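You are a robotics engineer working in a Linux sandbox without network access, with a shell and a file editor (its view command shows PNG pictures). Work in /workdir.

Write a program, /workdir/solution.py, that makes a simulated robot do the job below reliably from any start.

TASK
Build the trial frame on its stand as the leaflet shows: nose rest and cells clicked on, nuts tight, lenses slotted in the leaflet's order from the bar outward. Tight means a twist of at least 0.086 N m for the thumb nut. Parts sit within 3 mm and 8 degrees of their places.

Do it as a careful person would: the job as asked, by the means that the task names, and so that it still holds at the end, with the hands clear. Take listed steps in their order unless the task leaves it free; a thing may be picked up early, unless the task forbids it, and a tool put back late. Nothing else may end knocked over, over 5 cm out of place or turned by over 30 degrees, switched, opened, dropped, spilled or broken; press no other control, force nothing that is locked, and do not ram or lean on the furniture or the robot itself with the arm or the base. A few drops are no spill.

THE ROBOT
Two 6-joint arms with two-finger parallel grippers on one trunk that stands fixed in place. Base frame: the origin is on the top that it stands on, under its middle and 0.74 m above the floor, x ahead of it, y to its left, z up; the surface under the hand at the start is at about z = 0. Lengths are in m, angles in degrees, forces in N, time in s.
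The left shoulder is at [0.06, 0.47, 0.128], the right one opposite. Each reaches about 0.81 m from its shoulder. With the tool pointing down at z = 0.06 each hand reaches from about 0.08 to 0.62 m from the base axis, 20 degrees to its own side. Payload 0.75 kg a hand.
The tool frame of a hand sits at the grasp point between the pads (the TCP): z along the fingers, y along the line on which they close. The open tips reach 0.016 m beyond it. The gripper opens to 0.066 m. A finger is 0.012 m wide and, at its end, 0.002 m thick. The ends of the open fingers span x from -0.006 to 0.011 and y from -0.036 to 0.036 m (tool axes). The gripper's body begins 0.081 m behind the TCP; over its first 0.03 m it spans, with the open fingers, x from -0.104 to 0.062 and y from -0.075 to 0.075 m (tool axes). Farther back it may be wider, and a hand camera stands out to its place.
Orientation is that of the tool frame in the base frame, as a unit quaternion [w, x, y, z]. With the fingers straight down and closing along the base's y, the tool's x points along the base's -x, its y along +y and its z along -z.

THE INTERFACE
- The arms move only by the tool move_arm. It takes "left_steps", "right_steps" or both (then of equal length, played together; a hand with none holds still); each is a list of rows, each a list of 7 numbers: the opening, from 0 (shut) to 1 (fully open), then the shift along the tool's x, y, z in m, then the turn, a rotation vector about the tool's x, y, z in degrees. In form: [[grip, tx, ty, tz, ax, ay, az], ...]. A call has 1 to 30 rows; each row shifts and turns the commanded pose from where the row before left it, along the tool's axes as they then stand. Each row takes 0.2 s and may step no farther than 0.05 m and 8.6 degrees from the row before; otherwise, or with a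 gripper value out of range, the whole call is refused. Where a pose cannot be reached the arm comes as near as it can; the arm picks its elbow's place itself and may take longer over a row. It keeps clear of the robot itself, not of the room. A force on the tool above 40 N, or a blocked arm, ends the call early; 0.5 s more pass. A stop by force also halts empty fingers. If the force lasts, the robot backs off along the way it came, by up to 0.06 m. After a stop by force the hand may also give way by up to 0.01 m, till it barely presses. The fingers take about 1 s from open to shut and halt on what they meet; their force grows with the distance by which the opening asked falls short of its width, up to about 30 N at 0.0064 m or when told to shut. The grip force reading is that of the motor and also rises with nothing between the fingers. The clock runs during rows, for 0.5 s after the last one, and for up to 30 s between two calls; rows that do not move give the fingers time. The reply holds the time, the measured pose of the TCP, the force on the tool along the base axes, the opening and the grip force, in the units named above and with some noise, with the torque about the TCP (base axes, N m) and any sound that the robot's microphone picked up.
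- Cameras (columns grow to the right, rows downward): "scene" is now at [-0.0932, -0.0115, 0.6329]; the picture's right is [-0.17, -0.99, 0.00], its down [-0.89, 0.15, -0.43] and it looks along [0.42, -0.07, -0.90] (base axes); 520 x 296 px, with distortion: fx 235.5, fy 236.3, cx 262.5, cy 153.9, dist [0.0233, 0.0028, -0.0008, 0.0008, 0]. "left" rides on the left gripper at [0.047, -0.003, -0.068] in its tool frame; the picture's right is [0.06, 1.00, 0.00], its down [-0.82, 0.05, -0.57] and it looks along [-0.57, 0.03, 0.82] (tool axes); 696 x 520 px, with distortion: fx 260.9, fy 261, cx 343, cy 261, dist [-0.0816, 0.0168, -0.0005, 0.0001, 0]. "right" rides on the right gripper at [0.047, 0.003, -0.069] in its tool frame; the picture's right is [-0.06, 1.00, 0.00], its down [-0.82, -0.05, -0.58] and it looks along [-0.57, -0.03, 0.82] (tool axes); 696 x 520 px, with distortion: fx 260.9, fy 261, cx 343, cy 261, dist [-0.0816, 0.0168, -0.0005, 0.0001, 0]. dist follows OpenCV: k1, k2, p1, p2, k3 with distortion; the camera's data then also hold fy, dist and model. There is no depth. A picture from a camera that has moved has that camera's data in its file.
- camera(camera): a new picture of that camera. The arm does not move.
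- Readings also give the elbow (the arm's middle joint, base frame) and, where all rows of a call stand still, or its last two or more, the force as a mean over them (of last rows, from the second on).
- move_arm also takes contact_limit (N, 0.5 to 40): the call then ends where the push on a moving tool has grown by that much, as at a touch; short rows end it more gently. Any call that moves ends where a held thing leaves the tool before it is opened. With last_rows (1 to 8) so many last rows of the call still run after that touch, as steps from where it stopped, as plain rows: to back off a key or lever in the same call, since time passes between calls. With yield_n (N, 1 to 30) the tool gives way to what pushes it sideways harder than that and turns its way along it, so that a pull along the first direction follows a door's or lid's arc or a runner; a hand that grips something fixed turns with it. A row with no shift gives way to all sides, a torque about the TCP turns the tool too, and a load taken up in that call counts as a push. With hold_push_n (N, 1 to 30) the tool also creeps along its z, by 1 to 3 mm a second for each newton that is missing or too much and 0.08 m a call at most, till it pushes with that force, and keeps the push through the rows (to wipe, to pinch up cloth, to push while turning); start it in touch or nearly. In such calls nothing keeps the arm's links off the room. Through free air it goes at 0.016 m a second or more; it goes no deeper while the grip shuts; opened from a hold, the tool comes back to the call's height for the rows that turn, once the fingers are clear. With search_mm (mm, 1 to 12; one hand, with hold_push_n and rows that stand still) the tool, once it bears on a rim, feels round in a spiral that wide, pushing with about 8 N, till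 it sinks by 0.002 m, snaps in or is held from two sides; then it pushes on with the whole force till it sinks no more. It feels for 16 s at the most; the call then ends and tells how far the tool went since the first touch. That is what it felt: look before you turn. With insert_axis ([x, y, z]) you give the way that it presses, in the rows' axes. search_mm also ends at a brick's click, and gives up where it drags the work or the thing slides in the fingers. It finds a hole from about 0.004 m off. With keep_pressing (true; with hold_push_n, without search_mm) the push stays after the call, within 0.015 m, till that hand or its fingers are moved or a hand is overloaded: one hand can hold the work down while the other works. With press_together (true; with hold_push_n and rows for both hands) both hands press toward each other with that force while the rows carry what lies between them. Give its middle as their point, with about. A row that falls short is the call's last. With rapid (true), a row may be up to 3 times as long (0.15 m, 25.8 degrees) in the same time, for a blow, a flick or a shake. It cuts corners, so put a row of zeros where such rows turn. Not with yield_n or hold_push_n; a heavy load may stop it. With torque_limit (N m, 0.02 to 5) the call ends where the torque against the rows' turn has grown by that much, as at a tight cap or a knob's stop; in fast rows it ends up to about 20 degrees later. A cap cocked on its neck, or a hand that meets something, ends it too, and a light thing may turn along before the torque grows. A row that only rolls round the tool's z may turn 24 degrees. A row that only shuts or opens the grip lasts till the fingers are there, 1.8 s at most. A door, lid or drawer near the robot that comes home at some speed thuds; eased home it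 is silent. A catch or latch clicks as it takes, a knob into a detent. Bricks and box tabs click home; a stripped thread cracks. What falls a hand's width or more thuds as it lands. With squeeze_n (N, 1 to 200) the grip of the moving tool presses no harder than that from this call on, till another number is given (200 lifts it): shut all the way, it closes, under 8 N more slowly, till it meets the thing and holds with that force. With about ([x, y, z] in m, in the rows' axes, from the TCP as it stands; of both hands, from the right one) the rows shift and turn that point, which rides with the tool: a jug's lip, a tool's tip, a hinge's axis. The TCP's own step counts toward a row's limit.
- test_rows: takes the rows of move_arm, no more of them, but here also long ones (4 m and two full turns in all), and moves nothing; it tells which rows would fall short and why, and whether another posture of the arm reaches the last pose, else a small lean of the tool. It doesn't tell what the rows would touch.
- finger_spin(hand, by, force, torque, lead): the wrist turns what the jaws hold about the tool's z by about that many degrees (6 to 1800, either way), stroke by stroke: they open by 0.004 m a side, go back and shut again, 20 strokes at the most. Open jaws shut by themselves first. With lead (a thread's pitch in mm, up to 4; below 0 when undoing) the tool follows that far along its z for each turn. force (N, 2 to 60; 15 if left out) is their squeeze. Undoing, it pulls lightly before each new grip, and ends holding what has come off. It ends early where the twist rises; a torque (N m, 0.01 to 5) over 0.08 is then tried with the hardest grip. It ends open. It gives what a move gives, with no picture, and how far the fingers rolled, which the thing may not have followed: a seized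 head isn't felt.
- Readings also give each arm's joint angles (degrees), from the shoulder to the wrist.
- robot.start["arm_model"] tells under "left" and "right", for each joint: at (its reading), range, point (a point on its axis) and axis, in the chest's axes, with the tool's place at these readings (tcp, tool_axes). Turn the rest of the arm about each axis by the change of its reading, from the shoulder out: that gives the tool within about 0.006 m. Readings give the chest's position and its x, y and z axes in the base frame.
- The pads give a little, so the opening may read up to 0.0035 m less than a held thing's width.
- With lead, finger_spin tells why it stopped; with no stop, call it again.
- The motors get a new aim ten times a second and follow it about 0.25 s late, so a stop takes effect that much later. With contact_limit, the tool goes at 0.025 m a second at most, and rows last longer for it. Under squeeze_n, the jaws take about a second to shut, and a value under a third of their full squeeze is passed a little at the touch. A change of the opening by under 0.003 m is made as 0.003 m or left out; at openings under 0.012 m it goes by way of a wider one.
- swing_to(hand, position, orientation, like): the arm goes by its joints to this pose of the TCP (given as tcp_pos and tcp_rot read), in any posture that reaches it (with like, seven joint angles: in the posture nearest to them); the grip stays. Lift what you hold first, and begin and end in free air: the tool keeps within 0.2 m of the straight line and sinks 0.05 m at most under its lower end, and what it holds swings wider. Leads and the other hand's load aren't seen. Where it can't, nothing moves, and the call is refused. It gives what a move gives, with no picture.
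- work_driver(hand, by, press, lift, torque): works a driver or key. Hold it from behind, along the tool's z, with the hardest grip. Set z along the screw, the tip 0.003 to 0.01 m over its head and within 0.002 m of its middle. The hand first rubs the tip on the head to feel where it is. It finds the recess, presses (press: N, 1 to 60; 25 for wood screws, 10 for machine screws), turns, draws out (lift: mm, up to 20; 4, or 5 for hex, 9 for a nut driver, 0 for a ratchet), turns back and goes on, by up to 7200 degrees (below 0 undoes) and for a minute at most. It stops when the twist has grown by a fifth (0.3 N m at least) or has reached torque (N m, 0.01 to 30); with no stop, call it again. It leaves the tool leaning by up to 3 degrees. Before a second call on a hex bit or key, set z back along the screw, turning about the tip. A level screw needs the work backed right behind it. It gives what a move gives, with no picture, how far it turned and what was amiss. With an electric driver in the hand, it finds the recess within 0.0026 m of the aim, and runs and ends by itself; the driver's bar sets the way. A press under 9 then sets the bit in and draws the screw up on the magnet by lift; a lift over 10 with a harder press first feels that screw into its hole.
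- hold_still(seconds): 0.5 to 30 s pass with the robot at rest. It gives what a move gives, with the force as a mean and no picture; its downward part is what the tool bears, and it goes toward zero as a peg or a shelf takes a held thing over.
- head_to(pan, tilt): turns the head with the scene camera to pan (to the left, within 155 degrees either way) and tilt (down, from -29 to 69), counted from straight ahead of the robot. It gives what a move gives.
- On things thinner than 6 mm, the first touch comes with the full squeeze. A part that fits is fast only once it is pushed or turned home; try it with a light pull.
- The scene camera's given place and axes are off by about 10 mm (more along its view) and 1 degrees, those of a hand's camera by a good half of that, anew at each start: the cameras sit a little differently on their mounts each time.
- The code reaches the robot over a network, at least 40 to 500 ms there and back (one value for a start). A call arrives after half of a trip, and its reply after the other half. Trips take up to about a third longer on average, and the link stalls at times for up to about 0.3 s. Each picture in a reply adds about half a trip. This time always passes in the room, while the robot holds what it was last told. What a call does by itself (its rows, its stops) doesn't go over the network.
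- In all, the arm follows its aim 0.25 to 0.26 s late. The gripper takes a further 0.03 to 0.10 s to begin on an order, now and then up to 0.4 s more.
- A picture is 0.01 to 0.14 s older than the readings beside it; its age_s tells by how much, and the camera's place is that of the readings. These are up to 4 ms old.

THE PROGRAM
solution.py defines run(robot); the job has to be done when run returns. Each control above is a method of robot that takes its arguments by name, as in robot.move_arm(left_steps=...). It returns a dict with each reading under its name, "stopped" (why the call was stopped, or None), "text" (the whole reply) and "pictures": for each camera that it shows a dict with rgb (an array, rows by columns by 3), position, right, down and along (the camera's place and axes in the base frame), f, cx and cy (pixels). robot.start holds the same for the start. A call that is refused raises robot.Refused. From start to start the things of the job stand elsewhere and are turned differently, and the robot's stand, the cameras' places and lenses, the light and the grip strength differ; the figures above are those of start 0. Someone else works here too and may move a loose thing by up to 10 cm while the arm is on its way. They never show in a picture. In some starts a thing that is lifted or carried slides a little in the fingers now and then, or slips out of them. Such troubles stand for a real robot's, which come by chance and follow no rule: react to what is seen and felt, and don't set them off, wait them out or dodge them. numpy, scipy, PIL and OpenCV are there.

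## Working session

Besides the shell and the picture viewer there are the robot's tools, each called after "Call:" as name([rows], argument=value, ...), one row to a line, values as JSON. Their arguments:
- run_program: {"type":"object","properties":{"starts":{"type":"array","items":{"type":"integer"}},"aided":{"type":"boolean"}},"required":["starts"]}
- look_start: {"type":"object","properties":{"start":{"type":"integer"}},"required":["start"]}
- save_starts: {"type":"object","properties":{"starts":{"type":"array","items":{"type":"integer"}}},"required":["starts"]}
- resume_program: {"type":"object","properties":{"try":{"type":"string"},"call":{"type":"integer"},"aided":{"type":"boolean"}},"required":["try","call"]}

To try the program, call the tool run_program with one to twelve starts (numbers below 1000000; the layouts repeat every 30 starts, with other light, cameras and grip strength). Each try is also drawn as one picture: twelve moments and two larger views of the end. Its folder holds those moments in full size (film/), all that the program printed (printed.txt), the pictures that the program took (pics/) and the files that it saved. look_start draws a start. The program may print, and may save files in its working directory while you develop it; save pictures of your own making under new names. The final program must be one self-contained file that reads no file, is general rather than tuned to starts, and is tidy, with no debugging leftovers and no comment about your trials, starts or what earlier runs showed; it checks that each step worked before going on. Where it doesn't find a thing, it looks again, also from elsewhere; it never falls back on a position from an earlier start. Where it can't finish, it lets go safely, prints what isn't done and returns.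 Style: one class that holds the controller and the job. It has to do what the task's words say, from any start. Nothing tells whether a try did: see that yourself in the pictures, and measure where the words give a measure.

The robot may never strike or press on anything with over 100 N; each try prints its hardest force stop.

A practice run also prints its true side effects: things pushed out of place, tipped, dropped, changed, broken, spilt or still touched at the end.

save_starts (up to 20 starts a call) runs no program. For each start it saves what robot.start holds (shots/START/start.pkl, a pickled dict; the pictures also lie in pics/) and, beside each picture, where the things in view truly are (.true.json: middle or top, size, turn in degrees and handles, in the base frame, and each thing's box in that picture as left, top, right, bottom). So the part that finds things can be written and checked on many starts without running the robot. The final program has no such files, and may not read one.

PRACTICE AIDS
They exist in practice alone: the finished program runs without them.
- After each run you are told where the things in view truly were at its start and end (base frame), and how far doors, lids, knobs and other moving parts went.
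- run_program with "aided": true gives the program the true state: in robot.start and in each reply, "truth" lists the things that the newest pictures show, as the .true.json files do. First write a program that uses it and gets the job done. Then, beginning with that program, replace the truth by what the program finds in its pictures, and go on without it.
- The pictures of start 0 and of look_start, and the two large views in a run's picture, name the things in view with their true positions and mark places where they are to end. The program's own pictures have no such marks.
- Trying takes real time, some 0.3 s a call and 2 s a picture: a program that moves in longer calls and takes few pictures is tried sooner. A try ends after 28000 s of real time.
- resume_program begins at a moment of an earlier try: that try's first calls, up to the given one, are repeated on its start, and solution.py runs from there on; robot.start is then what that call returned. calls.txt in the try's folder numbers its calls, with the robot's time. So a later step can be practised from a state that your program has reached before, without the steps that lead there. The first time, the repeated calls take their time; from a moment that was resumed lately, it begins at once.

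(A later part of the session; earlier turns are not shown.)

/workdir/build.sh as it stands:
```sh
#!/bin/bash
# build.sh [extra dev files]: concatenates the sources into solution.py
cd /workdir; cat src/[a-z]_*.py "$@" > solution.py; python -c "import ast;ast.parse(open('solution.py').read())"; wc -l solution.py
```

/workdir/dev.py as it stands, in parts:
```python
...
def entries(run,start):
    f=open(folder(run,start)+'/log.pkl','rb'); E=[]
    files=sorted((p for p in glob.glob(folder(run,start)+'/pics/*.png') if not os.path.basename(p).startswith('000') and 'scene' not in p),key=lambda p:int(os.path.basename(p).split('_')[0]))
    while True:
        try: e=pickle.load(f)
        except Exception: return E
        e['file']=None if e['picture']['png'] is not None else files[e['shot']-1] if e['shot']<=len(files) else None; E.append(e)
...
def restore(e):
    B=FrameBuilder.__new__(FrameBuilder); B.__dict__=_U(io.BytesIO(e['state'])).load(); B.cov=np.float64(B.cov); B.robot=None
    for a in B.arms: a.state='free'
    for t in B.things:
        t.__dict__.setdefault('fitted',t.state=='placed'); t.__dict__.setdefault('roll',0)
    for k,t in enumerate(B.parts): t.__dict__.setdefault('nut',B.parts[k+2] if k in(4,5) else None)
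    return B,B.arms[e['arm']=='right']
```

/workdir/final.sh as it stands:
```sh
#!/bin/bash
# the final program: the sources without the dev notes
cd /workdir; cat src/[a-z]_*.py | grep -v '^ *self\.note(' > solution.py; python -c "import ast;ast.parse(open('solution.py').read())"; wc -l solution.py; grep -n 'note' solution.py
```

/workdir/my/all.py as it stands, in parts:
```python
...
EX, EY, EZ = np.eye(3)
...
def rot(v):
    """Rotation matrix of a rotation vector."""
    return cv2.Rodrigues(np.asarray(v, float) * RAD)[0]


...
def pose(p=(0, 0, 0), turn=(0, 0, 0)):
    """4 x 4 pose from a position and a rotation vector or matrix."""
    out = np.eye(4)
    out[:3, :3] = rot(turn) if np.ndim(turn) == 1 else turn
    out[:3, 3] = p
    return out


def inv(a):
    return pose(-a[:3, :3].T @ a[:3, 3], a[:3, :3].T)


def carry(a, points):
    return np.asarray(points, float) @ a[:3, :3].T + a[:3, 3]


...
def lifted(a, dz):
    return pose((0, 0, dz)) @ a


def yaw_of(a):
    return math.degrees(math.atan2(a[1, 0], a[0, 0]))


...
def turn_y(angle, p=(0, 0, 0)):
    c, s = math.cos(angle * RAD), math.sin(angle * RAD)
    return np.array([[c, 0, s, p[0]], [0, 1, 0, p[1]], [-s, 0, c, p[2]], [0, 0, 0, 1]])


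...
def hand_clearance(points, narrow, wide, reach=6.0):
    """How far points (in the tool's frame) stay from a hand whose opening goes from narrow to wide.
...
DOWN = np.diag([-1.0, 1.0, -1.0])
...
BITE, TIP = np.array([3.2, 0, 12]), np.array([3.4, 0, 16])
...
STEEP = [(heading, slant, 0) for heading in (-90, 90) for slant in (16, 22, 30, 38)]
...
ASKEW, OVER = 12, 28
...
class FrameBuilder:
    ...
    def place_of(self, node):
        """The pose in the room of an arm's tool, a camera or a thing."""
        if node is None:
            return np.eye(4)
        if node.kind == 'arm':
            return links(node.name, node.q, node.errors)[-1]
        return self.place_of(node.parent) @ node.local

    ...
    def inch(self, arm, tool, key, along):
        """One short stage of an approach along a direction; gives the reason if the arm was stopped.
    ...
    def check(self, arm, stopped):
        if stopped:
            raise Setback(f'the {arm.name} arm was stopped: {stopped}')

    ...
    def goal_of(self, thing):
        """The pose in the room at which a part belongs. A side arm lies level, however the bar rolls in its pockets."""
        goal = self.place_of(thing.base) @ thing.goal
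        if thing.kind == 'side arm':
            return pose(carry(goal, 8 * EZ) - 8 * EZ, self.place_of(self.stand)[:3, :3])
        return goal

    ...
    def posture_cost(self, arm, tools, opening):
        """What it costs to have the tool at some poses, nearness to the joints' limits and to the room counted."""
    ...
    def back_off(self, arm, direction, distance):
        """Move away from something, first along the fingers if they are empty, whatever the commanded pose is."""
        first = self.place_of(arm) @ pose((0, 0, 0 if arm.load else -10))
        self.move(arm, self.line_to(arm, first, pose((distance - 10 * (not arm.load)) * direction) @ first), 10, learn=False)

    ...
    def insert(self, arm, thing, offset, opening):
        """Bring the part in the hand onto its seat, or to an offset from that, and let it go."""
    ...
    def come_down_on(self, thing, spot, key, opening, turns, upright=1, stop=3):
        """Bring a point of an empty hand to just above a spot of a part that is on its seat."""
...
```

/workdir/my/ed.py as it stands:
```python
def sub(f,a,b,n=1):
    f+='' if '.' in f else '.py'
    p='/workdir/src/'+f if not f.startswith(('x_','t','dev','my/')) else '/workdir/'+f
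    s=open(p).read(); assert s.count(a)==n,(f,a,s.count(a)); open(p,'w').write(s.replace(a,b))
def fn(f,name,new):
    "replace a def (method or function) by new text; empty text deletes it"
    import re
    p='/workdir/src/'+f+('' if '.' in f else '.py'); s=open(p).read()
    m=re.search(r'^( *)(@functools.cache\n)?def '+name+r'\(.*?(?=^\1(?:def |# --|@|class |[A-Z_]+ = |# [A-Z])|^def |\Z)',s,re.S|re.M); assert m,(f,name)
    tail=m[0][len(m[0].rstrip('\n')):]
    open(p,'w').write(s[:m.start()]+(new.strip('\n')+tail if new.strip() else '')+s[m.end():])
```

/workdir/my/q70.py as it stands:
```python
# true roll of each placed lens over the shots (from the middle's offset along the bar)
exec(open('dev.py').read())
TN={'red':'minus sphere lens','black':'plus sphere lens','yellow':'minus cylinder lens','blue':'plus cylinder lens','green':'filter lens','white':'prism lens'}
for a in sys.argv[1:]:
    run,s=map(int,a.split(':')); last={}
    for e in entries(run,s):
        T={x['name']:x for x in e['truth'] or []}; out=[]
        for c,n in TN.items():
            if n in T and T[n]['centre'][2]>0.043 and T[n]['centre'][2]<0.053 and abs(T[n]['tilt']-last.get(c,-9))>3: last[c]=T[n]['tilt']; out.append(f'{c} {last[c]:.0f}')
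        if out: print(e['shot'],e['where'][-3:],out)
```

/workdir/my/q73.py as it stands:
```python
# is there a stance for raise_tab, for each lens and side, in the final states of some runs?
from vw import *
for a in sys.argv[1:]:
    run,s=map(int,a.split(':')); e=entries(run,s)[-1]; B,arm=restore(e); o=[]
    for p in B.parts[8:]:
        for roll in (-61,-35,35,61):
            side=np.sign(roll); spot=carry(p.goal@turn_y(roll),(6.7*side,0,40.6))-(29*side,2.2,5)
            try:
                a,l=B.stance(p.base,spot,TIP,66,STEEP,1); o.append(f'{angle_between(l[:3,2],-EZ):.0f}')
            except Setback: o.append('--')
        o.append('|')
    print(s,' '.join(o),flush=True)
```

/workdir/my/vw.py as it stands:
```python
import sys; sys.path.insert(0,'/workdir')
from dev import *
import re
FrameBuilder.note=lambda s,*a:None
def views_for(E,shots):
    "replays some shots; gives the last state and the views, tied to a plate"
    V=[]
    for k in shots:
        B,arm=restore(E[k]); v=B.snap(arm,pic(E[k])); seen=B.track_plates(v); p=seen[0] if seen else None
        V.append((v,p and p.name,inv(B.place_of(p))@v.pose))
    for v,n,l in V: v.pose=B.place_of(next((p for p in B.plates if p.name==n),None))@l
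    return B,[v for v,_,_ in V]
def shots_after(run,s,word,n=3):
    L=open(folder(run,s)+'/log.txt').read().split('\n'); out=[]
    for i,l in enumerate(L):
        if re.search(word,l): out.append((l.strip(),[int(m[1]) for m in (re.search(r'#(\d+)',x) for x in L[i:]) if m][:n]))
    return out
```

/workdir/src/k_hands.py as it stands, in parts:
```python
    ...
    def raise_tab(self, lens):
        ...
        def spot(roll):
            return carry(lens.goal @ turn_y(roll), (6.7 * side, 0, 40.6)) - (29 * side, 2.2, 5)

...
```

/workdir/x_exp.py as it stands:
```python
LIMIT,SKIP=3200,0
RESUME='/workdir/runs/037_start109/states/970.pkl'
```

```bash
cd /workdir/my && cat > q74.py <<'E'
from vw import *
for a in sys.argv[1:]:
    run,s=map(int,a.split(':')); e=entries(run,s)[-1]; B,arm=restore(e); p=B.parts[9]
    roll=-61; side=-1; spot=carry(p.goal@turn_y(roll),(6.7*side,0,40.6))-(29*side,2.2,5)
    seat=B.goal_of(p.base); at=carry(seat,spot)
    for heading in (-90,90):
      for slant in (16,22,30,38):
        tool=pose(at,rot(yaw_of(seat)*EZ)@rot(slant*EX)@rot(heading*EZ)@DOWN)@pose(-TIP); o=[]
        for t in B.things:
            c=min(hand_clearance(carry(inv(lifted(tool,z))@B.place_of(t),t.shape.cloud),56,66) for z in (0,7,16,30))
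            if c<2.5: o.append(f'{t.name} {c:.1f}')
        print(s,heading,slant,[round(B.posture_cost(a,[tool],66)) if B.posture_cost(a,[tool],66)<1e9 else None for a in B.arms],o)
E
python q74.py 37:109 37:102
```

```text
109 -90 16 [None, 0] ['stand 1.0', 'nose rest 0.7', 'left cell 0.3', 'right cell 0.4', 'red lens -1.0', 'black lens 1.1', 'yellow lens -0.1', 'blue lens 0.8', 'green lens -0.7']
109 -90 22 [None, 0] ['stand 1.6', 'nose rest 0.8', 'left cell 0.5', 'right cell 0.6', 'red lens 0.4', 'black lens 1.1', 'yellow lens 0.0', 'blue lens 0.8', 'green lens -0.8', 'white lens 2.5']
109 -90 30 [None, 0] ['stand 2.2', 'nose rest 1.4', 'left cell 0.7', 'right cell 0.7', 'black lens 1.1', 'yellow lens 0.4', 'blue lens 0.7', 'green lens -0.7', 'white lens 2.0']
109 -90 38 [None, 0] ['nose rest 1.7', 'left cell 0.9', 'right cell 1.0', 'black lens 1.1', 'yellow lens 0.8', 'blue lens 0.5', 'green lens -0.4', 'white lens 1.5']
109 90 16 [None, 0] ['stand -1.5', 'bar 1.7', 'nose rest -0.7', 'left cell -0.4', 'right cell -0.3', 'right side arm -0.2', 'right nut -2.3', 'red lens -1.0', 'black lens 1.1', 'yellow lens -0.1', 'blue lens 0.8', 'green lens -0.7']
109 90 22 [None, 0] ['stand 0.6', 'nose rest 0.6', 'left cell 0.2', 'right cell 0.2', 'right nut 1.9', 'red lens -0.6', 'black lens 1.1', 'yellow lens 0.0', 'blue lens 0.8', 'green lens -0.8']
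109 90 30 [None, 0] ['stand 1.6', 'nose rest 1.3', 'left cell 0.5', 'right cell 0.6', 'red lens 0.3', 'black lens 1.1', 'yellow lens 0.4', 'blue lens 0.7', 'green lens -0.7', 'white lens 2.5']
109 90 38 [None, 0] ['stand 2.3', 'nose rest 1.5', 'left cell 0.9', 'right cell 0.8', 'black lens 1.1', 'yellow lens 0.8', 'blue lens 0.5', 'green lens -0.4', 'white lens 2.1']
102 -90 16 [None, 0] ['stand 0.7', 'nose rest 0.5', 'left cell 0.3', 'right cell 0.6', 'right nut 2.5', 'black lens 1.0', 'yellow lens 1.4', 'blue lens 0.5', 'green lens -0.2']
102 -90 22 [None, 0] ['stand 1.2', 'nose rest 0.6', 'left cell 0.5', 'right cell 0.8', 'black lens 1.0', 'yellow lens 1.6', 'blue lens 0.4', 'green lens -0.3', 'white lens 2.4']
102 -90 30 [None, 0] ['stand 1.8', 'nose rest 1.2', 'left cell 0.8', 'right cell 0.9', 'black lens 1.1', 'yellow lens 1.5', 'blue lens 0.3', 'green lens -0.3', 'white lens 1.9']
102 -90 38 [None, 0] ['stand 2.3', 'nose rest 1.7', 'left cell 1.0', 'right cell 1.1', 'black lens 1.1', 'yellow lens 1.2', 'blue lens 0.1', 'green lens -0.0', 'white lens 1.4']
102 90 16 [None, 0] ['stand -1.7', 'bar 1.4', 'nose rest -0.6', 'left cell -0.4', 'right cell -0.1', 'right side arm -0.1', 'right nut -2.9', 'black lens 1.0', 'yellow lens 1.4', 'blue lens 0.5', 'green lens -0.2']
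102 90 22 [None, 0] ['stand 0.4', 'nose rest 0.5', 'left cell 0.2', 'right cell 0.4', 'right nut 1.2', 'black lens 1.0', 'yellow lens 1.6', 'blue lens 0.4', 'green lens -0.3']
102 90 30 [None, 0] ['stand 1.4', 'nose rest 1.2', 'left cell 0.5', 'right cell 0.8', 'black lens 1.1', 'yellow lens 1.5', 'blue lens 0.3', 'green lens -0.3', 'white lens 2.4']
102 90 38 [None, 0] ['stand 1.9', 'nose rest 1.5', 'left cell 0.9', 'right cell 1.1', 'black lens 1.1', 'yellow lens 1.2', 'blue lens 0.1', 'green lens -0.0', 'white lens 1.9']
```

```bash
cd /workdir && sed -i 's/(29 \* side, 2.2, 5)/(30.5 * side, 2.2, 3)/' src/k_hands.py && sed -i 's/(29\*side,2.2,5)/(30.5*side,2.2,3)/' my/q73.py my/q74.py && cd my && python q73.py 37:109 37:98 37:101 37:102 37:104 37:105 37:286 37:108 37:113 37:107 37:114 37:127; python q74.py 37:109 | head -4
```

```text
109 29 29 21 32 | 37 29 29 29 | 6 15 15 15 | 15 15 15 15 | 15 15 15 15 | 15 15 15 15 |
98 23 34 34 31 | 31 23 32 23 | 17 17 17 17 | 17 17 17 17 | 17 17 17 17 | 17 17 17 17 |
101 23 31 17 24 | 24 31 31 23 | 17 17 17 17 | 17 17 17 17 | 17 17 17 17 | 17 17 17 17 |
102 32 28 28 38 | 36 28 28 36 | 8 14 14 16 | 14 14 14 14 | 8 14 14 20 | 14 14 14 14 |
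104 22 30 22 30 | 30 30 30 22 | 16 16 16 16 | 16 16 16 16 | 16 16 16 16 | 17 16 16 16 |
105 37 29 37 37 | 37 29 29 37 | 15 15 15 15 | 15 15 15 15 | 15 15 15 15 | 15 15 15 15 |
286 30 25 32 20 | 36 29 29 37 | 14 14 14 15 | 15 15 15 15 | 12 13 13 14 | 15 15 15 15 |
108 31 40 31 32 | 18 31 39 31 | 17 17 17 18 | 23 17 17 17 | 17 17 17 17 | 17 17 17 17 |
113 30 37 37 39 | 37 29 37 39 | 15 15 15 15 | 29 15 15 15 | 15 15 15 15 | 23 15 15 15 |
107 18 40 32 32 | 32 30 30 24 | 18 18 18 18 | 18 18 18 18 | 19 18 18 18 | 18 18 18 18 |
114 23 29 23 21 | 31 19 19 31 | 17 17 17 17 | 17 17 17 17 | 16 17 17 17 | 17 17 17 17 |
127 31 39 31 32 | 31 39 39 31 | 17 17 17 17 | 17 17 17 17 | 18 17 17 17 | 17 17 17 17 |
109 -90 16 [None, 0] ['stand 0.8', 'nose rest 1.0', 'left cell 0.7', 'right cell 0.4', 'red lens 1.1', 'yellow lens 2.0', 'blue lens 2.3', 'green lens 1.4']
109 -90 22 [None, 0] ['stand 1.2', 'nose rest 1.0', 'left cell 1.0', 'right cell 0.5', 'red lens 1.5', 'yellow lens 2.1', 'blue lens 2.3', 'green lens 1.3']
109 -90 30 [None, 0] ['stand 1.5', 'nose rest 1.2', 'left cell 1.3', 'right cell 0.7', 'yellow lens 2.4', 'blue lens 2.2', 'green lens 1.3']
109 -90 38 [None, 0] ['stand 1.8', 'nose rest 1.9', 'left cell 1.8', 'right cell 1.3', 'blue lens 2.0', 'green lens 1.6']
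```

```bash
cd /workdir && ./build.sh x_log.py x_exp.py
```

```text
2745 solution.py
```

Call:
resume_program(try="037_start109", call=970, aided=true)

```text
start 109: the program ran to its end; ended at 1682 s after 176 calls; force stops 0; side effects: none; picture: runs/038_start109/film.png
truly, at the start (base frame, m): trial frame stand middle [0.335, 0.025, 0.041], turned 5.0 degrees; bridge bar middle [0.392, -0.22, 0.032], turned -91.0 degrees; side arm middle [0.322, 0.338, 0.034], turned -95.0 degrees; side arm middle [0.306, 0.301, 0.033], turned -91.0 degrees; minus sphere lens middle [0.322, -0.216, 0.038], turned -91.0 degrees; plus sphere lens middle [0.263, -0.153, 0.038], turned -91.0 degrees; minus cylinder lens middle [0.26, -0.277, 0.038], turned -91.0 degrees; plus cylinder lens middle [0.323, -0.154, 0.038], turned -91.0 degrees; filter lens middle [0.262, -0.215, 0.038], turned -91.0 degrees; prism lens middle [0.32, -0.278, 0.038], turned -91.0 degrees; nose rest middle [0.313, 0.261, 0.016], turned 93.0 degrees; lens cell middle [0.396, 0.204, 0.028], turned 76.0 degrees; thumb nut middle [0.248, 0.149, 0.007], turned -1.0 degrees; lens cell middle [0.305, 0.204, 0.042], turned -91.0 degrees; thumb nut middle [0.308, 0.137, 0.006], turned -179.0 degrees; trial lens board middle [0.33, -0.218, 0.012], turned -91.0 degrees
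truly, at the end (base frame, m): trial frame stand middle [0.335, 0.026, 0.041], turned 5.0 degrees; bridge bar middle [0.338, -0.004, 0.076], turned 5.0 degrees; side arm middle [0.402, 0.066, 0.067], turned 5.0 degrees; side arm middle [0.263, 0.054, 0.067], turned 5.0 degrees; minus sphere lens middle [0.31, -0.019, 0.051], turned 6.0 degrees; plus sphere lens middle [0.37, -0.013, 0.051], turned 5.0 degrees; minus cylinder lens middle [0.308, -0.026, 0.051], turned 5.0 degrees; plus cylinder lens middle [0.374, -0.02, 0.051], turned 5.0 degrees; filter lens middle [0.311, -0.032, 0.051], turned 6.0 degrees; prism lens middle [0.371, -0.027, 0.051], turned 5.0 degrees; nose rest middle [0.338, 0.002, 0.062], turned 5.0 degrees; lens cell middle [0.371, -0.012, 0.048], turned 5.0 degrees; thumb nut middle [0.408, 0.003, 0.086], turned 51.0 degrees; lens cell middle [0.307, -0.018, 0.048], turned 5.0 degrees; thumb nut middle [0.269, -0.01, 0.086], turned 131.0 degrees; orange t-shirt middle [0.302, 0.487, 0.028], its own corners (two of the hem, then the upper outer ends) [[0.239, 0.505, 0.002], [0.268, 0.418, 0.002], [0.298, 0.391, 0.001], [0.258, 0.569, 0.001]], the middle of its top edge [0.402, 0.466, 0.002], 20% lying open
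```

```bash
cd /workdir && grep -v "aside\|lower" runs/038_start109/log.txt | cut -c1-150 | tail -80; python my/q70.py 38:109
```

```text
  1420 c17 CHECK_FRAME
  1423 c19  #5 R stand 64,65 n319 d0.2/0.1; lens board 76,75 n772 d0.3/0.1; parts board 73,73 n343 d0.4/0.1
  1427 c21  #6 R parts board 72,71 n436 d0.4/0.1; stand 72,72 n578 d0.5/0.1
  1427 c21  PARK right
  1436 c24  #7 L lens board 72,72 n605 d1.5/0.1; stand 71,71 n291 d1.3/0.1
  1436 c24  final bar True 0.55 783 [-0.  -0.1  0.7] 0.36 0.12
  1436 c24  final nose rest True 0.58 403 [ 0.   0.  -0.2] 0.30 -0.17
  1436 c24  final left cell True 0.48 779 [ 0.1 -0.3 -0.4] 0.87 0.05
  1436 c24  final right cell True 0.48 676 [ 0.1 -0.1 -0.2] 0.79 -0.19
  1436 c24  final left side arm True 0.68 284 [-0.4  0.   0.1] 1.88 1.88
  1436 c24  final right side arm True 0.54 418 [ 0.3 -0.1  0.1] 2.58 2.45
  1436 c24  final left nut True 0.66 152 [-0.4  0.1  0.6] 1.32 1.32
  1436 c24  final right nut True 0.54 156 [0.1 0.2 0.8] 1.15 -1.11
  1436 c24  final red lens True 0.53 206 [ 0.2 -0.4  0.4] 0.08 6.13
  1436 c24  final black lens True 0.54 154 [-0.  -0.1 -0.1] 0.41 -59.17
  1436 c24  final yellow lens True 0.52 241 [0.4 0.2 0.6] 2.49 5.26
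  1436 c24  final blue lens True 0.60 202 [0.3 0.2 0.3] 0.20 5.72
  1436 c24  final green lens True 0.54 286 [0.3 0.3 0.3] 0.48 4.19
  1436 c24  final white lens True 0.54 278 [-0.   0.1  0.4] 0.31 1.65
  1436 c24 RAISE_TAB black lens
  1436 c24  PARK left
  1460 c27  #8 R stand 74,74 n533 d0.5/0.0; lens board 78,78 n758 d0.6/0.0; bar 54,58 n276 d0.5/0.3; right cell 57,57 n316 d0.4/0.2
  1463 c29  #9 R stand 76,76 n681 d0.4/0.0; lens board 78,77 n574 d0.3/0.0; bar 63,62 n372 d0.3/0.1; right cell 51,54 n429 d0.4/0.1
  1492 c56 STRAIGHTEN right cell [0,1]
  1494 c58  #10 R stand 71,70 n442 d0.4/0.1; lens board 72,72 n639 d0.4/0.1; bar 57,61 n234 d0.4/0.1; right cell 58,59 n212 d0.5/0.1
  1496 c60  #11 R lens board 74,74 n656 d0.2/0.0; stand 66,66 n420 d0.3/0.0; bar 60,60 n260 d0.3/0.1; right cell 59,60 n212 d0.3/0.1
  1523 c84 STRAIGHTEN right cell [1,2]
  1527 c88  #12 R lens board 71,71 n552 d0.3/0.0; stand 62,63 n335 d0.2/0.0; bar 56,58 n297 d0.3/0.1; right cell 62,61 n201 d0.3/0.1
  1529 c90  #13 R lens board 73,73 n573 d0.1/0.0; stand 65,64 n303 d0.2/0.0; bar 58,63 n345 d0.1/0.1; right cell 58,60 n224 d0.2/0.1
  1542 c102 CHECK_FRAME
  1546 c104  #14 R lens board 76,76 n750 d0.5/0.1; stand 66,65 n306 d0.3/0.1; parts board 71,73 n333 d0.2/0.1
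  1550 c106  #15 R parts board 72,73 n424 d0.3/0.1; stand 71,72 n578 d0.4/0.1
  1550 c106  PARK right
  1558 c109  #16 L lens board 70,70 n594 d1.1/0.1; stand 70,72 n292 d0.8/0.1
  1558 c109  final bar True 0.56 778 [ 0.1 -0.1  0.8] 0.27 0.01
  1558 c109  final nose rest True 0.58 402 [-0.  -0.1 -0.3] 0.56 -0.19
  1558 c109  final left cell True 0.46 790 [ 0.1 -0.3 -0.4] 0.89 0.17
  1558 c109  final right cell True 0.48 647 [ 0.1 -0.2 -0.4] 0.61 -0.16
  1558 c109  final left side arm True 0.69 288 [-0.4  0.1  0.2] 2.20 2.19
  1558 c109  final right side arm True 0.53 451 [ 0.3 -0.3 -0. ] 2.69 2.60
  1558 c109  final left nut True 0.65 143 [-0.3  0.2  0.7] 1.07 1.05
  1558 c109  final right nut True 0.63 154 [0.1 0.2 0.8] 1.46 -1.44
  1558 c109  final red lens True 0.58 197 [ 0.4 -0.4  0.3] 0.07 7.51
  1558 c109  final black lens True 0.50 161 [ 0.1 -0.3  0.3] 0.69 -59.75
  1558 c109  final yellow lens True 0.52 246 [ 0.4 -0.3  0.4] 0.39 5.93
  1558 c109  final blue lens True 0.58 197 [ 0.2 -0.   0.5] 0.83 5.40
  1558 c109  final green lens True 0.52 286 [ 0.4 -0.1  0.3] 0.79 5.40
  1558 c109  final white lens True 0.57 264 [-1.   0.1  0.6] 0.12 -1.38
  1558 c109 RAISE_TAB black lens
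  1558 c109  PARK left
  1585 c112  #17 R parts board 72,74 n383 d0.7/0.1; stand 70,70 n451 d0.5/0.1; bar 56,57 n278 d0.5/0.9; right cell 50,50 n386 d0.8/0.8
  1587 c114  #18 R parts board 68,69 n345 d0.3/0.1; stand 59,62 n649 d0.1/0.1; bar 50,52 n166 d0.1/0.4; right cell 54,54 n459 d0.4/0.6
  1610 c135 STRAIGHTEN right cell [0,1]
  1612 c137  #19 R stand 68,68 n660 d0.3/0.1; parts board 70,71 n333 d0.2/0.1; bar 57,58 n273 d0.4/0.5; right cell 51,53 n359 d0.6/0.4
  1614 c139  #20 R parts board 67,66 n348 d0.4/0.0; stand 65,66 n647 d0.4/0.0; bar 53,55 n214 d0.4/0.0; right cell 48,51 n362 d0.4/0.1
  1627 c151 STRAIGHTEN right cell [1,2]
  1630 c153  #21 R parts board 71,71 n404 d0.3/0.1; stand 61,61 n531 d0.3/0.1; bar 65,67 n189 d0.4/0.2; right cell 50,51 n318 d0.4/0.2
  1632 c155  #22 R parts board 72,72 n419 d0.4/0.1; stand 60,60 n554 d0.2/0.1; bar 60,62 n174 d0.2/0.1; right cell 49,50 n356 d0.2/0.1
  1645 c167 CHECK_FRAME
  1646 c169  #23 R parts board 71,71 n428 d0.2/0.0; stand 73,73 n570 d0.2/0.0
  1650 c171  #24 R stand 64,63 n315 d0.3/0.1; lens board 77,76 n762 d0.2/0.1; parts board 73,74 n351 d0.6/0.1
  1650 c171  PARK right
  1658 c174  #25 L lens board 71,72 n597 d0.6/0.0; stand 70,72 n294 d0.7/0.0
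  1658 c174  final bar True 0.56 781 [ 0.5 -0.1  1. ] 0.13 0.07
  1658 c174  final nose rest True 0.60 399 [-0.  -0.1 -0.3] 0.22 -0.12
  1658 c174  final left cell True 0.48 790 [-0.  -0.2 -0.4] 0.54 0.22
  1658 c174  final right cell True 0.49 635 [-0.  -0.1 -0.3] 0.39 -0.34
  1658 c174  final left side arm True 0.69 286 [-0.5 -0.1  0.1] 2.11 2.10
  1658 c174  final right side arm True 0.53 436 [-0.1 -0.2  0.2] 2.50 2.45
  1658 c174  final left nut True 0.66 156 [-0.3  0.   0.7] 1.24 1.21
  1658 c174  final right nut True 0.62 156 [0.  0.2 0.7] 1.51 -1.34
  1658 c174  final red lens True 0.55 193 [ 0.2 -0.3  0.4] 0.76 7.95
  1658 c174  final black lens True 0.50 154 [-0.4  0.5  0.4] 0.91 -6.19
  1658 c174  final yellow lens True 0.53 232 [-0.5 -0.4  0.5] 0.23 -1.46
  1658 c174  final blue lens True 0.55 205 [0.5 0.  0.4] 0.85 7.59
  1658 c174  final green lens True 0.55 275 [0.3 0.3 0.4] 0.48 7.51
  1658 c174  final white lens True 0.55 262 [-0.9  0.2  0.5] 0.37 -3.38
  1658 c174 PARK left
  1681 c175 PARK right
  1682 c176 END
1 ['insert', 'see_seat', 'see'] ['red 5', 'black 61', 'yellow 5', 'blue 4', 'green 4']
4 ['advance', 'insert', 'check_fit'] ['white 1']
19 ['come_down_on', 'see_seat', 'see'] ['black 19', 'yellow 1', 'blue 8', 'green 8']
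21 ['come_down_on', 'see_seat', 'see'] ['black 5', 'white 5']
```

```bash
cd /workdir && cat > my/e2.py <<'E'
import sys; sys.path.insert(0,'/workdir/my')
from ed import *
fn('k_hands','raise_tab','''
    def raise_tab(self, lens):
        """Push the tab of a lens that has rolled far over most of the way back up, with one finger at its corner."""
        def spot(roll, beside, below):
            return carry(lens.goal @ turn_y(roll), (6.7 * side, 0, 40.6)) + ((beside - 33) * side, -2.2, -below)

        side = np.sign(lens.roll)
        start = spot(lens.roll, 2.5, 3)
        arm, tool = self.come_down_on(lens.base, start, TIP, 66, STEEP, stop=0)
        for roll in lens.roll, *np.linspace(lens.roll, 15 * side, 9):
            shift = self.goal_of(lens.base)[:3, :3] @ (spot(roll, -1, 4.5) - start)
            self.check(arm, self.inch(arm, pose(shift) @ tool, TIP, EZ))
        lens.roll = ASKEW
        self.back_off(arm, EZ, 35)
''')
E
python my/e2.py && ./build.sh x_log.py x_exp.py
```

```text
2746 solution.py
```

Call:
resume_program(try="037_start109", call=970, aided=true)

```text
start 109: the program ran to its end; ended at 1572 s after 104 calls; force stops 0; side effects: none; picture: runs/039_start109/film.png
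truly, at the start (base frame, m): trial frame stand middle [0.335, 0.025, 0.041], turned 5.0 degrees; bridge bar middle [0.392, -0.22, 0.032], turned -91.0 degrees; side arm middle [0.322, 0.338, 0.034], turned -95.0 degrees; side arm middle [0.306, 0.301, 0.033], turned -91.0 degrees; minus sphere lens middle [0.322, -0.216, 0.038], turned -91.0 degrees; plus sphere lens middle [0.263, -0.153, 0.038], turned -91.0 degrees; minus cylinder lens middle [0.26, -0.277, 0.038], turned -91.0 degrees; plus cylinder lens middle [0.323, -0.154, 0.038], turned -91.0 degrees; filter lens middle [0.262, -0.215, 0.038], turned -91.0 degrees; prism lens middle [0.32, -0.278, 0.038], turned -91.0 degrees; nose rest middle [0.313, 0.261, 0.016], turned 93.0 degrees; lens cell middle [0.396, 0.204, 0.028], turned 76.0 degrees; thumb nut middle [0.248, 0.149, 0.007], turned -1.0 degrees; lens cell middle [0.305, 0.204, 0.042], turned -91.0 degrees; thumb nut middle [0.308, 0.137, 0.006], turned -179.0 degrees; trial lens board middle [0.33, -0.218, 0.012], turned -91.0 degrees
truly, at the end (base frame, m): trial frame stand middle [0.343, 0.027, 0.041], turned 8.0 degrees; bridge bar middle [0.347, -0.003, 0.076], turned 8.0 degrees; side arm middle [0.408, 0.07, 0.067], turned 7.0 degrees; side arm middle [0.269, 0.051, 0.067], turned 8.0 degrees; minus sphere lens middle [0.319, -0.02, 0.051], turned 8.0 degrees; plus sphere lens middle [0.378, -0.011, 0.051], turned 8.0 degrees; minus cylinder lens middle [0.32, -0.026, 0.051], turned 8.0 degrees; plus cylinder lens middle [0.381, -0.018, 0.051], turned 8.0 degrees; filter lens middle [0.321, -0.033, 0.051], turned 8.0 degrees; prism lens middle [0.381, -0.025, 0.051], turned 8.0 degrees; nose rest middle [0.346, 0.003, 0.062],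 turned 8.0 degrees; lens cell middle [0.38, -0.01, 0.048], turned 8.0 degrees; thumb nut middle [0.416, 0.007, 0.086], turned 54.0 degrees; lens cell middle [0.317, -0.018, 0.048], turned 8.0 degrees; thumb nut middle [0.278, -0.012, 0.086], turned 133.0 degrees; orange t-shirt middle [0.302, 0.487, 0.028], its own corners (two of the hem, then the upper outer ends) [[0.239, 0.505, 0.002], [0.268, 0.418, 0.002], [0.298, 0.391, 0.001], [0.258, 0.569, 0.001]], the middle of its top edge [0.402, 0.466, 0.002], 20% lying open
```

```bash
cd /workdir && grep -v "aside\|lower\|final [bnlrygw][aoieh][^a]" runs/039_start109/log.txt | cut -c1-150 | tail -32; python my/q70.py 39:109; sed -n '/RAISE/,/STRAIGHTEN/p' runs/039_start109/log.txt | cut -c1-200; for k in 7 8 9 10; do python v.py 39 109 $k | cut -c1-10 >/dev/null; done; python v.py 39 109 8 9 10 | cut -c1-400
```

```text
  1413 c10  #3 R lens board 75,74 n664 d0.4/0.1; stand 78,79 n281 d0.2/0.1; parts board 69,70 n257 d0.5/0.1; white lens 71 n99 d0.2/0.3; right cell 44
  1420 c17  #4 R lens board 72,73 n724 d0.2/0.1; stand 76,76 n276 d0.3/0.1; parts board 67,67 n305 d0.5/0.1; right cell 47,49 n356 d0.5/0.1; white len
  1420 c17  sits True [-0.1 -0.2 -0. ] 0.21 [-0.]
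  1420 c17 CHECK_FRAME
  1422 c19  #5 R stand 65,65 n290 d0.2/0.1; lens board 76,76 n769 d0.4/0.1; parts board 73,73 n341 d0.2/0.1
  1426 c21  #6 R parts board 71,72 n435 d0.8/0.1; stand 72,73 n577 d0.7/0.1
  1426 c21  PARK right
  1436 c24  #7 L lens board 70,70 n606 d1.6/0.1; stand 71,70 n291 d1.4/0.1
  1436 c24  final black lens True 0.52 152 [ 0.  -0.3  0.2] 0.80 -59.26
  1436 c24  final blue lens True 0.59 219 [ 0.1 -0.7  0.5] 0.60 6.22
  1436 c24  final green lens True 0.53 287 [ 0.2 -0.2  0.4] 0.39 4.53
  1436 c24 RAISE_TAB black lens
  1436 c24  PARK left
  1464 c27  #8 R stand 72,72 n532 d0.3/0.0; lens board 77,77 n761 d0.3/0.0; bar 54,58 n268 d0.3/0.1; right cell 51,54 n332 d0.3/0.1
  1466 c29  #9 R stand 77,77 n676 d0.2/0.0; lens board 78,78 n570 d0.2/0.0; bar 63,64 n367 d0.1/0.4; right cell 51,53 n428 d0.2/0.4
  1496 c57 STRAIGHTEN right cell [0,1]
  1498 c59  #10 R stand 58,63 n484 d7.7/2.9; lens board 74,74 n624 d0.5/0.1; bar 58,62 n230 d9.3/3.2; right cell 55,55 n214 d10.3/3.2
  1500 c61  #11 R stand 69,70 n463 d0.1/0.1; lens board 74,74 n617 d0.1/0.0; bar 60,62 n259 d0.2/0.2; right cell 58,59 n211 d0.1/0.2
  1520 c79 STRAIGHTEN right cell [1,2]
  1523 c81  #12 R stand 65,65 n366 d0.0/0.1; lens board 74,74 n494 d0.5/0.1; bar 59,59 n309 d0.0/0.1; right cell 61,62 n195 d0.1/0.1
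  1525 c83  #13 R lens board 73,73 n507 d0.3/0.1; stand 65,66 n367 d0.3/0.1; bar 58,60 n347 d0.3/0.2; right cell 61,64 n222 d0.4/0.2
  1539 c95 CHECK_FRAME
  1542 c97  #14 R stand 61,61 n317 d0.4/0.2; lens board 74,75 n632 d0.2/0.2; parts board 71,71 n331 d0.7/0.2
  1546 c99  #15 R parts board 70,70 n419 d0.5/0.1; stand 71,71 n563 d0.4/0.1
  1546 c99  PARK right
  1554 c102  #16 L lens board 71,71 n579 d0.7/0.0; stand 70,69 n288 d0.8/0.0
  1554 c102  final black lens True 0.47 152 [-0.3  0.1  0.5] 1.07 -8.13
  1554 c102  final blue lens True 0.52 193 [-0.5 -0.1  0.8] 0.52 -2.68
  1554 c102  final green lens True 0.56 277 [ 0.1 -0.3  0.5] 0.62 7.28
  1554 c102 PARK left
  1571 c103 PARK right
  1572 c104 END
1 ['insert', 'see_seat', 'see'] ['red 5', 'black 61', 'yellow 5', 'blue 4', 'green 4']
4 ['advance', 'insert', 'check_fit'] ['white 2']
10 ['come_down_on', 'see_seat', 'see'] ['black 25', 'blue 8']
12 ['come_down_on', 'see_seat', 'see'] ['black 8', 'blue 2', 'green 8', 'white 7']
  1436 c24 RAISE_TAB black lens
  1436 c24  PARK left
  1464 c27  #8 R stand 72,72 n532 d0.3/0.0; lens board 77,77 n761 d0.3/0.0; bar 54,58 n268 d0.3/0.1; right cell 51,54 n332 d0.3/0.1
  1466 c29  #9 R stand 77,77 n676 d0.2/0.0; lens board 78,78 n570 d0.2/0.0; bar 63,64 n367 d0.1/0.4; right cell 51,53 n428 d0.2/0.4
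  1472 c34  aside [1.2]
  1478 c40  aside [1.9]
  1484 c46  aside [1.]
  1496 c57 STRAIGHTEN right cell [0,1]
8 bar [0 0 0] y0 t0; side arm [70 -1  0] y-1 t0; side arm [-70   1   0] y0 t0; red lens [-30 -13 -36] y0 t6; black lens [ 22 -13 -42] y0 t61; yellow lens [-30 -20 -36] y0 t6; blue lens [ 34 -20 -36] y0 t5; green lens [-30 -27 -36] y0 t4; white lens [ 31 -27 -36] y0 t2; nose rest [0 0 0] y-1 t0; cell [32 -1  0] y0 t0; nut [70  0  4] y46 t0; cell [-32   0   0] y0 t0; nut [-70   0   4] y125 t0
9 bar [0 0 0] y0 t0; side arm [70 -1  0] y-1 t0; side arm [-70   1   0] y0 t0; red lens [-30 -13 -36] y0 t6; black lens [ 22 -13 -42] y0 t61; yellow lens [-30 -20 -36] y0 t6; blue lens [ 34 -20 -36] y0 t5; green lens [-30 -27 -36] y0 t4; white lens [ 31 -27 -36] y0 t2; nose rest [0 0 0] y-1 t0; cell [32 -1  0] y0 t0; nut [70  0  4] y46 t0; cell [-32   0   0] y0 t0; nut [-70   0   4] y125 t0
10 bar [0 0 0] y0 t0; side arm [70  0  0] y-1 t0; side arm [-70   0   0] y0 t0; red lens [-30 -13 -36] y0 t8; black lens [ 26 -12 -37] y0 t25; yellow lens [-30 -19 -36] y0 t7; blue lens [ 33 -20 -36] y0 t8; green lens [-30 -26 -36] y0 t7; white lens [ 30 -27 -36] y0 t4; nose rest [0 0 0] y0 t0; cell [31  0  0] y0 t0; nut [70  0  4] y46 t0; cell [-32   1   0] y0 t0; nut [-70   0   4] y125 t0
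```

```bash
cd /workdir; cp -r src old/src_run39; awk 'length>120 && !/self\.note\(/ {print FILENAME": "FNR": "$0}' src/*.py; cat src/a_geom.py
```

```text
src/e_things.py: 157:         least = min(least, hand_clearance(carry(relative, hand_cloud(taker.width + 12)), giver.width, giver.width + 8, 8))
src/e_things.py: 159:             least = min(least, hand_clearance(carry(inv(relative), hand_cloud(giver.width)), taker.width, taker.width + 12, 8))
src/e_things.py: 170:             and abs((rest @ grasp.tool)[2, 1]) < 0.2 and carry(rest @ grasp.tool, hand_hull(grasp.width + 12))[:, 2].min() > 0.6}
src/h_travel.py: 47:             q = np.clip(start + along * (end - start) + away * np.array([-swing, -tuck, 0.7 * tuck, 0, 0, 0]), LOWEST, HIGHEST)
src/i_find.py: 49:             self.fuse(thing, thing.base, SimpleNamespace(place=goal, information=firmness, pull=0 * firmness[0]), 0 * firmness, 25)
src/i_find.py: 184:         starts += [place @ middle @ pose(turn=angle * lengthwise(thing.shape)) @ inv(middle) for angle in (-90, -45, 45, 90)]
src/i_find.py: 187:         home = max((self.fit_in(views, thing, goal @ turn_y(roll), SEATS[thing.kind].play) for roll in rolls), key=merit)
src/j_plan.py: 67:                 ways.append((way[0] + 8 * (drop - seat.drops[0]), functools.partial(self.insert, arm, thing, lifted(turn, drop), way[1])))
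src/j_plan.py: 97:             place = pose(MEETING, rot((0, 0, yaw)) @ rot((roll, 0, 0)) @ rot((0, pitch, 0)) @ axes.T) @ pose(-thing.shape.middle)
src/k_hands.py: 15:         self.move(arm, self.line_to(arm, first, pose((distance - 10 * (not arm.load)) * direction) @ first), 10, learn=False)
src/k_hands.py: 346:         stages = [(1, tip) for tip in np.linspace(pitch, 13, 8)[1:]] + [(share, 13) for share in (0.99, 0.7, 0.4, 0.1, 0)]
src/l_job.py: 10:         arms = {side: self.add_thing(word + ' side arm', 'side arm', bar, pose((70 * side, 0, 0))) for side, word in sides}
src/l_job.py: 53:             return -depth_in(part.shape, carry(inv(self.place_of(part)) @ self.place_of(thing), thing.shape.hull), 40).max()
import contextlib
import functools
import heapq
import itertools
import math
from types import SimpleNamespace

import cv2
import numpy as np
from scipy.spatial import ConvexHull
from scipy.spatial.transform import Rotation


class Node(SimpleNamespace):
    """A record that equals only itself: an arm, a camera, a thing or a grasp."""
    __eq__, __ne__, __hash__ = object.__eq__, object.__ne__, object.__hash__


# ---------------------------------------------------------------------------
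# Rigid motions. Lengths are in millimetres and angles in degrees throughout.
# ---------------------------------------------------------------------------

EX, EY, EZ = np.eye(3)
RAD = math.pi / 180


def unit(v):
    v = np.asarray(v, float)
    return v / np.maximum(np.linalg.norm(v, axis=-1, keepdims=True), 1e-12)


def rot(v):
    """Rotation matrix of a rotation vector."""
    return cv2.Rodrigues(np.asarray(v, float) * RAD)[0]


def rotvec(matrix):
    return Rotation.from_matrix(matrix[:3, :3]).as_rotvec(degrees=True)


def pose(p=(0, 0, 0), turn=(0, 0, 0)):
    """4 x 4 pose from a position and a rotation vector or matrix."""
    out = np.eye(4)
    out[:3, :3] = rot(turn) if np.ndim(turn) == 1 else turn
    out[:3, 3] = p
    return out


def inv(a):
    return pose(-a[:3, :3].T @ a[:3, 3], a[:3, :3].T)


def carry(a, points):
    return np.asarray(points, float) @ a[:3, :3].T + a[:3, 3]


def twist(a):
    """Shift and rotation vector of a pose, as six numbers."""
    return np.r_[a[:3, 3], rotvec(a)]


def nudge(a, step):
    """A pose shifted and turned about its own origin, along the outer axes."""
    return pose(a[:3, 3] + step[:3], rot(step[3:]) @ a[:3, :3])


def stepped(a, step):
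    """A pose shifted and turned along its own axes."""
    return a @ pose(step[:3], step[3:])


def gap(a, b):
    """The step that nudges pose b onto pose a."""
    return np.r_[a[:3, 3] - b[:3, 3], rotvec(a[:3, :3] @ b[:3, :3].T)]


def adjoint(a):
    """Carries a small motion (shift, turn) from the frame a into the frame that a is given in."""
    out = np.zeros((6, 6))
    out[:3, :3] = out[3:, 3:] = a[:3, :3]
    x, y, z = a[:3, 3] * RAD
    out[:3, 3:] = np.array([[0, -z, y], [z, 0, -x], [-y, x, 0]]) @ a[:3, :3]
    return out


def scatter(frame, spread):
    """Covariance of small motions that have these spreads along and about the axes of a frame."""
    moves = adjoint(frame) * spread
    return moves @ moves.T


def lifted(a, dz):
    return pose((0, 0, dz)) @ a


def yaw_of(a):
    return math.degrees(math.atan2(a[1, 0], a[0, 0]))


def angle_between(a, b):
    return math.degrees(math.acos(np.clip(unit(a) @ unit(b), -1, 1)))


def wrap(angle):
    return (angle + 180) % 360 - 180


# ---------------------------------------------------------------------------
# Shapes: unions of convex solids, with sample points along their edges.
# ---------------------------------------------------------------------------

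def box(x, y, z):
    return np.array(list(itertools.product(x, y, z)), float)


def prism(outline, span, axis=2):
    """Convex outline drawn out along an axis; the outline keeps the other axes' order."""
    return np.vstack([np.insert(np.asarray(outline, float), axis, s, axis=1) for s in span])


def circle(radius, centre=(0, 0), count=24):
    a = np.arange(count) * 2 * math.pi / count
    return np.c_[np.cos(a), np.sin(a)] * radius + centre


def ring(inner, outer, span, axis=2, centre=(0, 0), count=24):
    """A ring made of wedges; they meet in the middles of its outer faces."""
    corners = circle(outer, centre, count)
    a, b = ((c + np.roll(c, 1, 0)) / 2 for c in (circle(inner, centre, count), corners))
    return [prism([a[i - 1], a[i], b[i], corners[i - 1], b[i - 1]], span, axis) for i in range(count)]


def plate(half_x, half_y, radius, height):
    corners = box((radius - half_x, half_x - radius), (radius - half_y, half_y - radius), (0,))
    return prism(np.vstack([circle(radius, c[:2], 16) for c in corners]), (0, height))


def mirrored(solids, axis=0):
    flip = np.ones(3)
    flip[axis] = -1
    return list(solids) + [s * flip for s in solids]


def make_shape(parts):
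    """A rigid thing made of convex solids, given as {material: [corner points, ...]}."""
    solids = [s for group in parts.values() for s in group]
    hulls = [ConvexHull(s) for s in solids]
    faces = [np.unique(h.equations.round(6) + 0.0, axis=0) for h in hulls]
    planes = np.zeros((len(faces), max(map(len, faces)), 4))
    planes[:, :, 3] = -1e6
    for k, f in enumerate(faces):
        planes[k, :len(f)] = f
    corners = np.vstack(solids)
    middle = (corners.min(0) + corners.max(0)) / 2
    shape = SimpleNamespace(
        solids=solids, planes=planes, middle=middle, radius=np.linalg.norm(corners - middle, axis=1).max(),
        low=np.array([s.min(0) for s in solids]), high=np.array([s.max(0) for s in solids]),
        hull=corners[ConvexHull(corners).vertices])
    sample_edges(shape, hulls, [m for m, group in parts.items() for _ in group])
    shape.cloud = shape.point[np.unique((shape.point / 1.5).round(), axis=0, return_index=True)[1]]
    return shape


def sample_edges(shape, hulls, materials, spacing=0.8):
    """Give a shape points along its open edges, each with its tangent and its two faces' normals."""
    rows = []
    for hull, material in zip(hulls, materials):
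        for f, (corners, others) in enumerate(zip(hull.simplices, hull.neighbors)):
            for k, g in enumerate(others):
                n1, n2 = hull.equations[f, :3], hull.equations[g, :3]
                if g < f or n1 @ n2 > 0.9999:
                    continue
                a, b = hull.points[np.delete(corners, k)]
                length = np.linalg.norm(b - a)
                count = max(1, round(length / spacing))
                same = np.r_[(b - a) / length, n1, n2, length / count, MATERIALS.index(material)]
                rows.append(np.c_[a + np.outer(np.arange(count) + 0.5, b - a) / count, np.tile(same, (count, 1))])
    point, tangent, n1, n2, rest = np.hsplit(np.vstack(rows), (3, 6, 9, 12))
    cosine = np.sum(n1 * n2, 1, keepdims=True)
    # Directions that lead away from the edge along each of its two faces.
    t1, t2 = unit(n1 * cosine - n2), unit(n2 * cosine - n1)
    open1 = depth_in(shape, point + 0.03 * n1 + 0.15 * t1) <= 0
    open2 = depth_in(shape, point + 0.03 * n2 + 0.15 * t2) <= 0
    crease = (depth_in(shape, point + 0.1 * (n1 + n2)) > 0) & (open1 ^ open2)
    keep = (open1 & open2) | crease
    n1 = np.where((crease & open2)[:, None], n2, n1)
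    n2 = np.where(crease[:, None], n1, n2)
    shape.point, shape.tangent, shape.n1, shape.n2 = point[keep], tangent[keep], n1[keep], n2[keep]
    shape.inward, shape.smooth = unit(t1 + t2)[keep], (~crease & (cosine[:, 0] > 0.9))[keep]
    shape.length, shape.material = rest[keep, 0], rest[keep, 1].astype(int)
    shape.rank = np.arange(keep.sum()) * 0.6180339887 % 1


def depth_in(shape, points, reach=0.0):
    """How far each point is inside a shape (negative outside, down to -reach)."""
    out = np.full(len(points), -reach - 1e-6)
    near = np.flatnonzero(np.all((points > shape.low.min(0) - reach) & (points < shape.high.max(0) + reach), 1))
    p = points[near, None]
    i, k = np.nonzero(np.all((p > shape.low - reach) & (p < shape.high + reach), 2))
    planes = shape.planes[k]
    inside = -(np.einsum('nfk,nk->nf', planes[:, :, :3], points[near[i]]) + planes[:, :, 3]).max(1)
    np.maximum.at(out, near[i], inside)
    return out


def hidden_by(shape, eye, points):
    """Which of the points a shape hides from the eye."""
    hidden = np.zeros(len(points), bool)
    far = np.linalg.norm(points - eye, axis=1)
    ray = (points - eye) / far[:, None]
    centre = (shape.low + shape.high) / 2 - eye
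    radius = np.linalg.norm(shape.high - shape.low, axis=1) / 2
    along = ray @ centre.T
    i, k = np.nonzero((np.sum(centre ** 2, 1) - along ** 2 < radius ** 2) & (along - radius < far[:, None]))
    slope = np.einsum('nfk,nk->nf', shape.planes[k, :, :3], ray[i])
    slope[np.abs(slope) < 1e-9] = 1e-9
    cross = -(shape.planes @ np.r_[eye, 1] + 0.05)[k] / slope
    enter = np.where(slope < 0, cross, 0).max(1)
    leave = np.where(slope > 0, cross, np.inf).min(1)
    hidden[i[(enter < leave) & (enter < far[i] - 0.3)]] = True
    return hidden


def lengthwise(shape):
    """The axis along which a shape is longest."""
    return np.eye(3)[np.ptp(shape.hull, axis=0).argmax()]


def resting_pose(shape, up):
    """The pose of a shape that lies on the level z = 0 with one of its directions up, over the origin."""
    axis = np.cross(up, EZ)
    turn = rot((unit(axis) if axis.any() else EX) * angle_between(up, EZ))
    lowest = ((shape.hull - shape.middle) @ turn.T)[:, 2].min()
    return pose((0, 0, -lowest), turn) @ pose(-shape.middle)


MATERIALS = ['steel', 'teal', 'wood', 'dark', 'orange', 'brass', 'pale',
             'red', 'blue', 'yellow', 'green', 'white', 'black']
```

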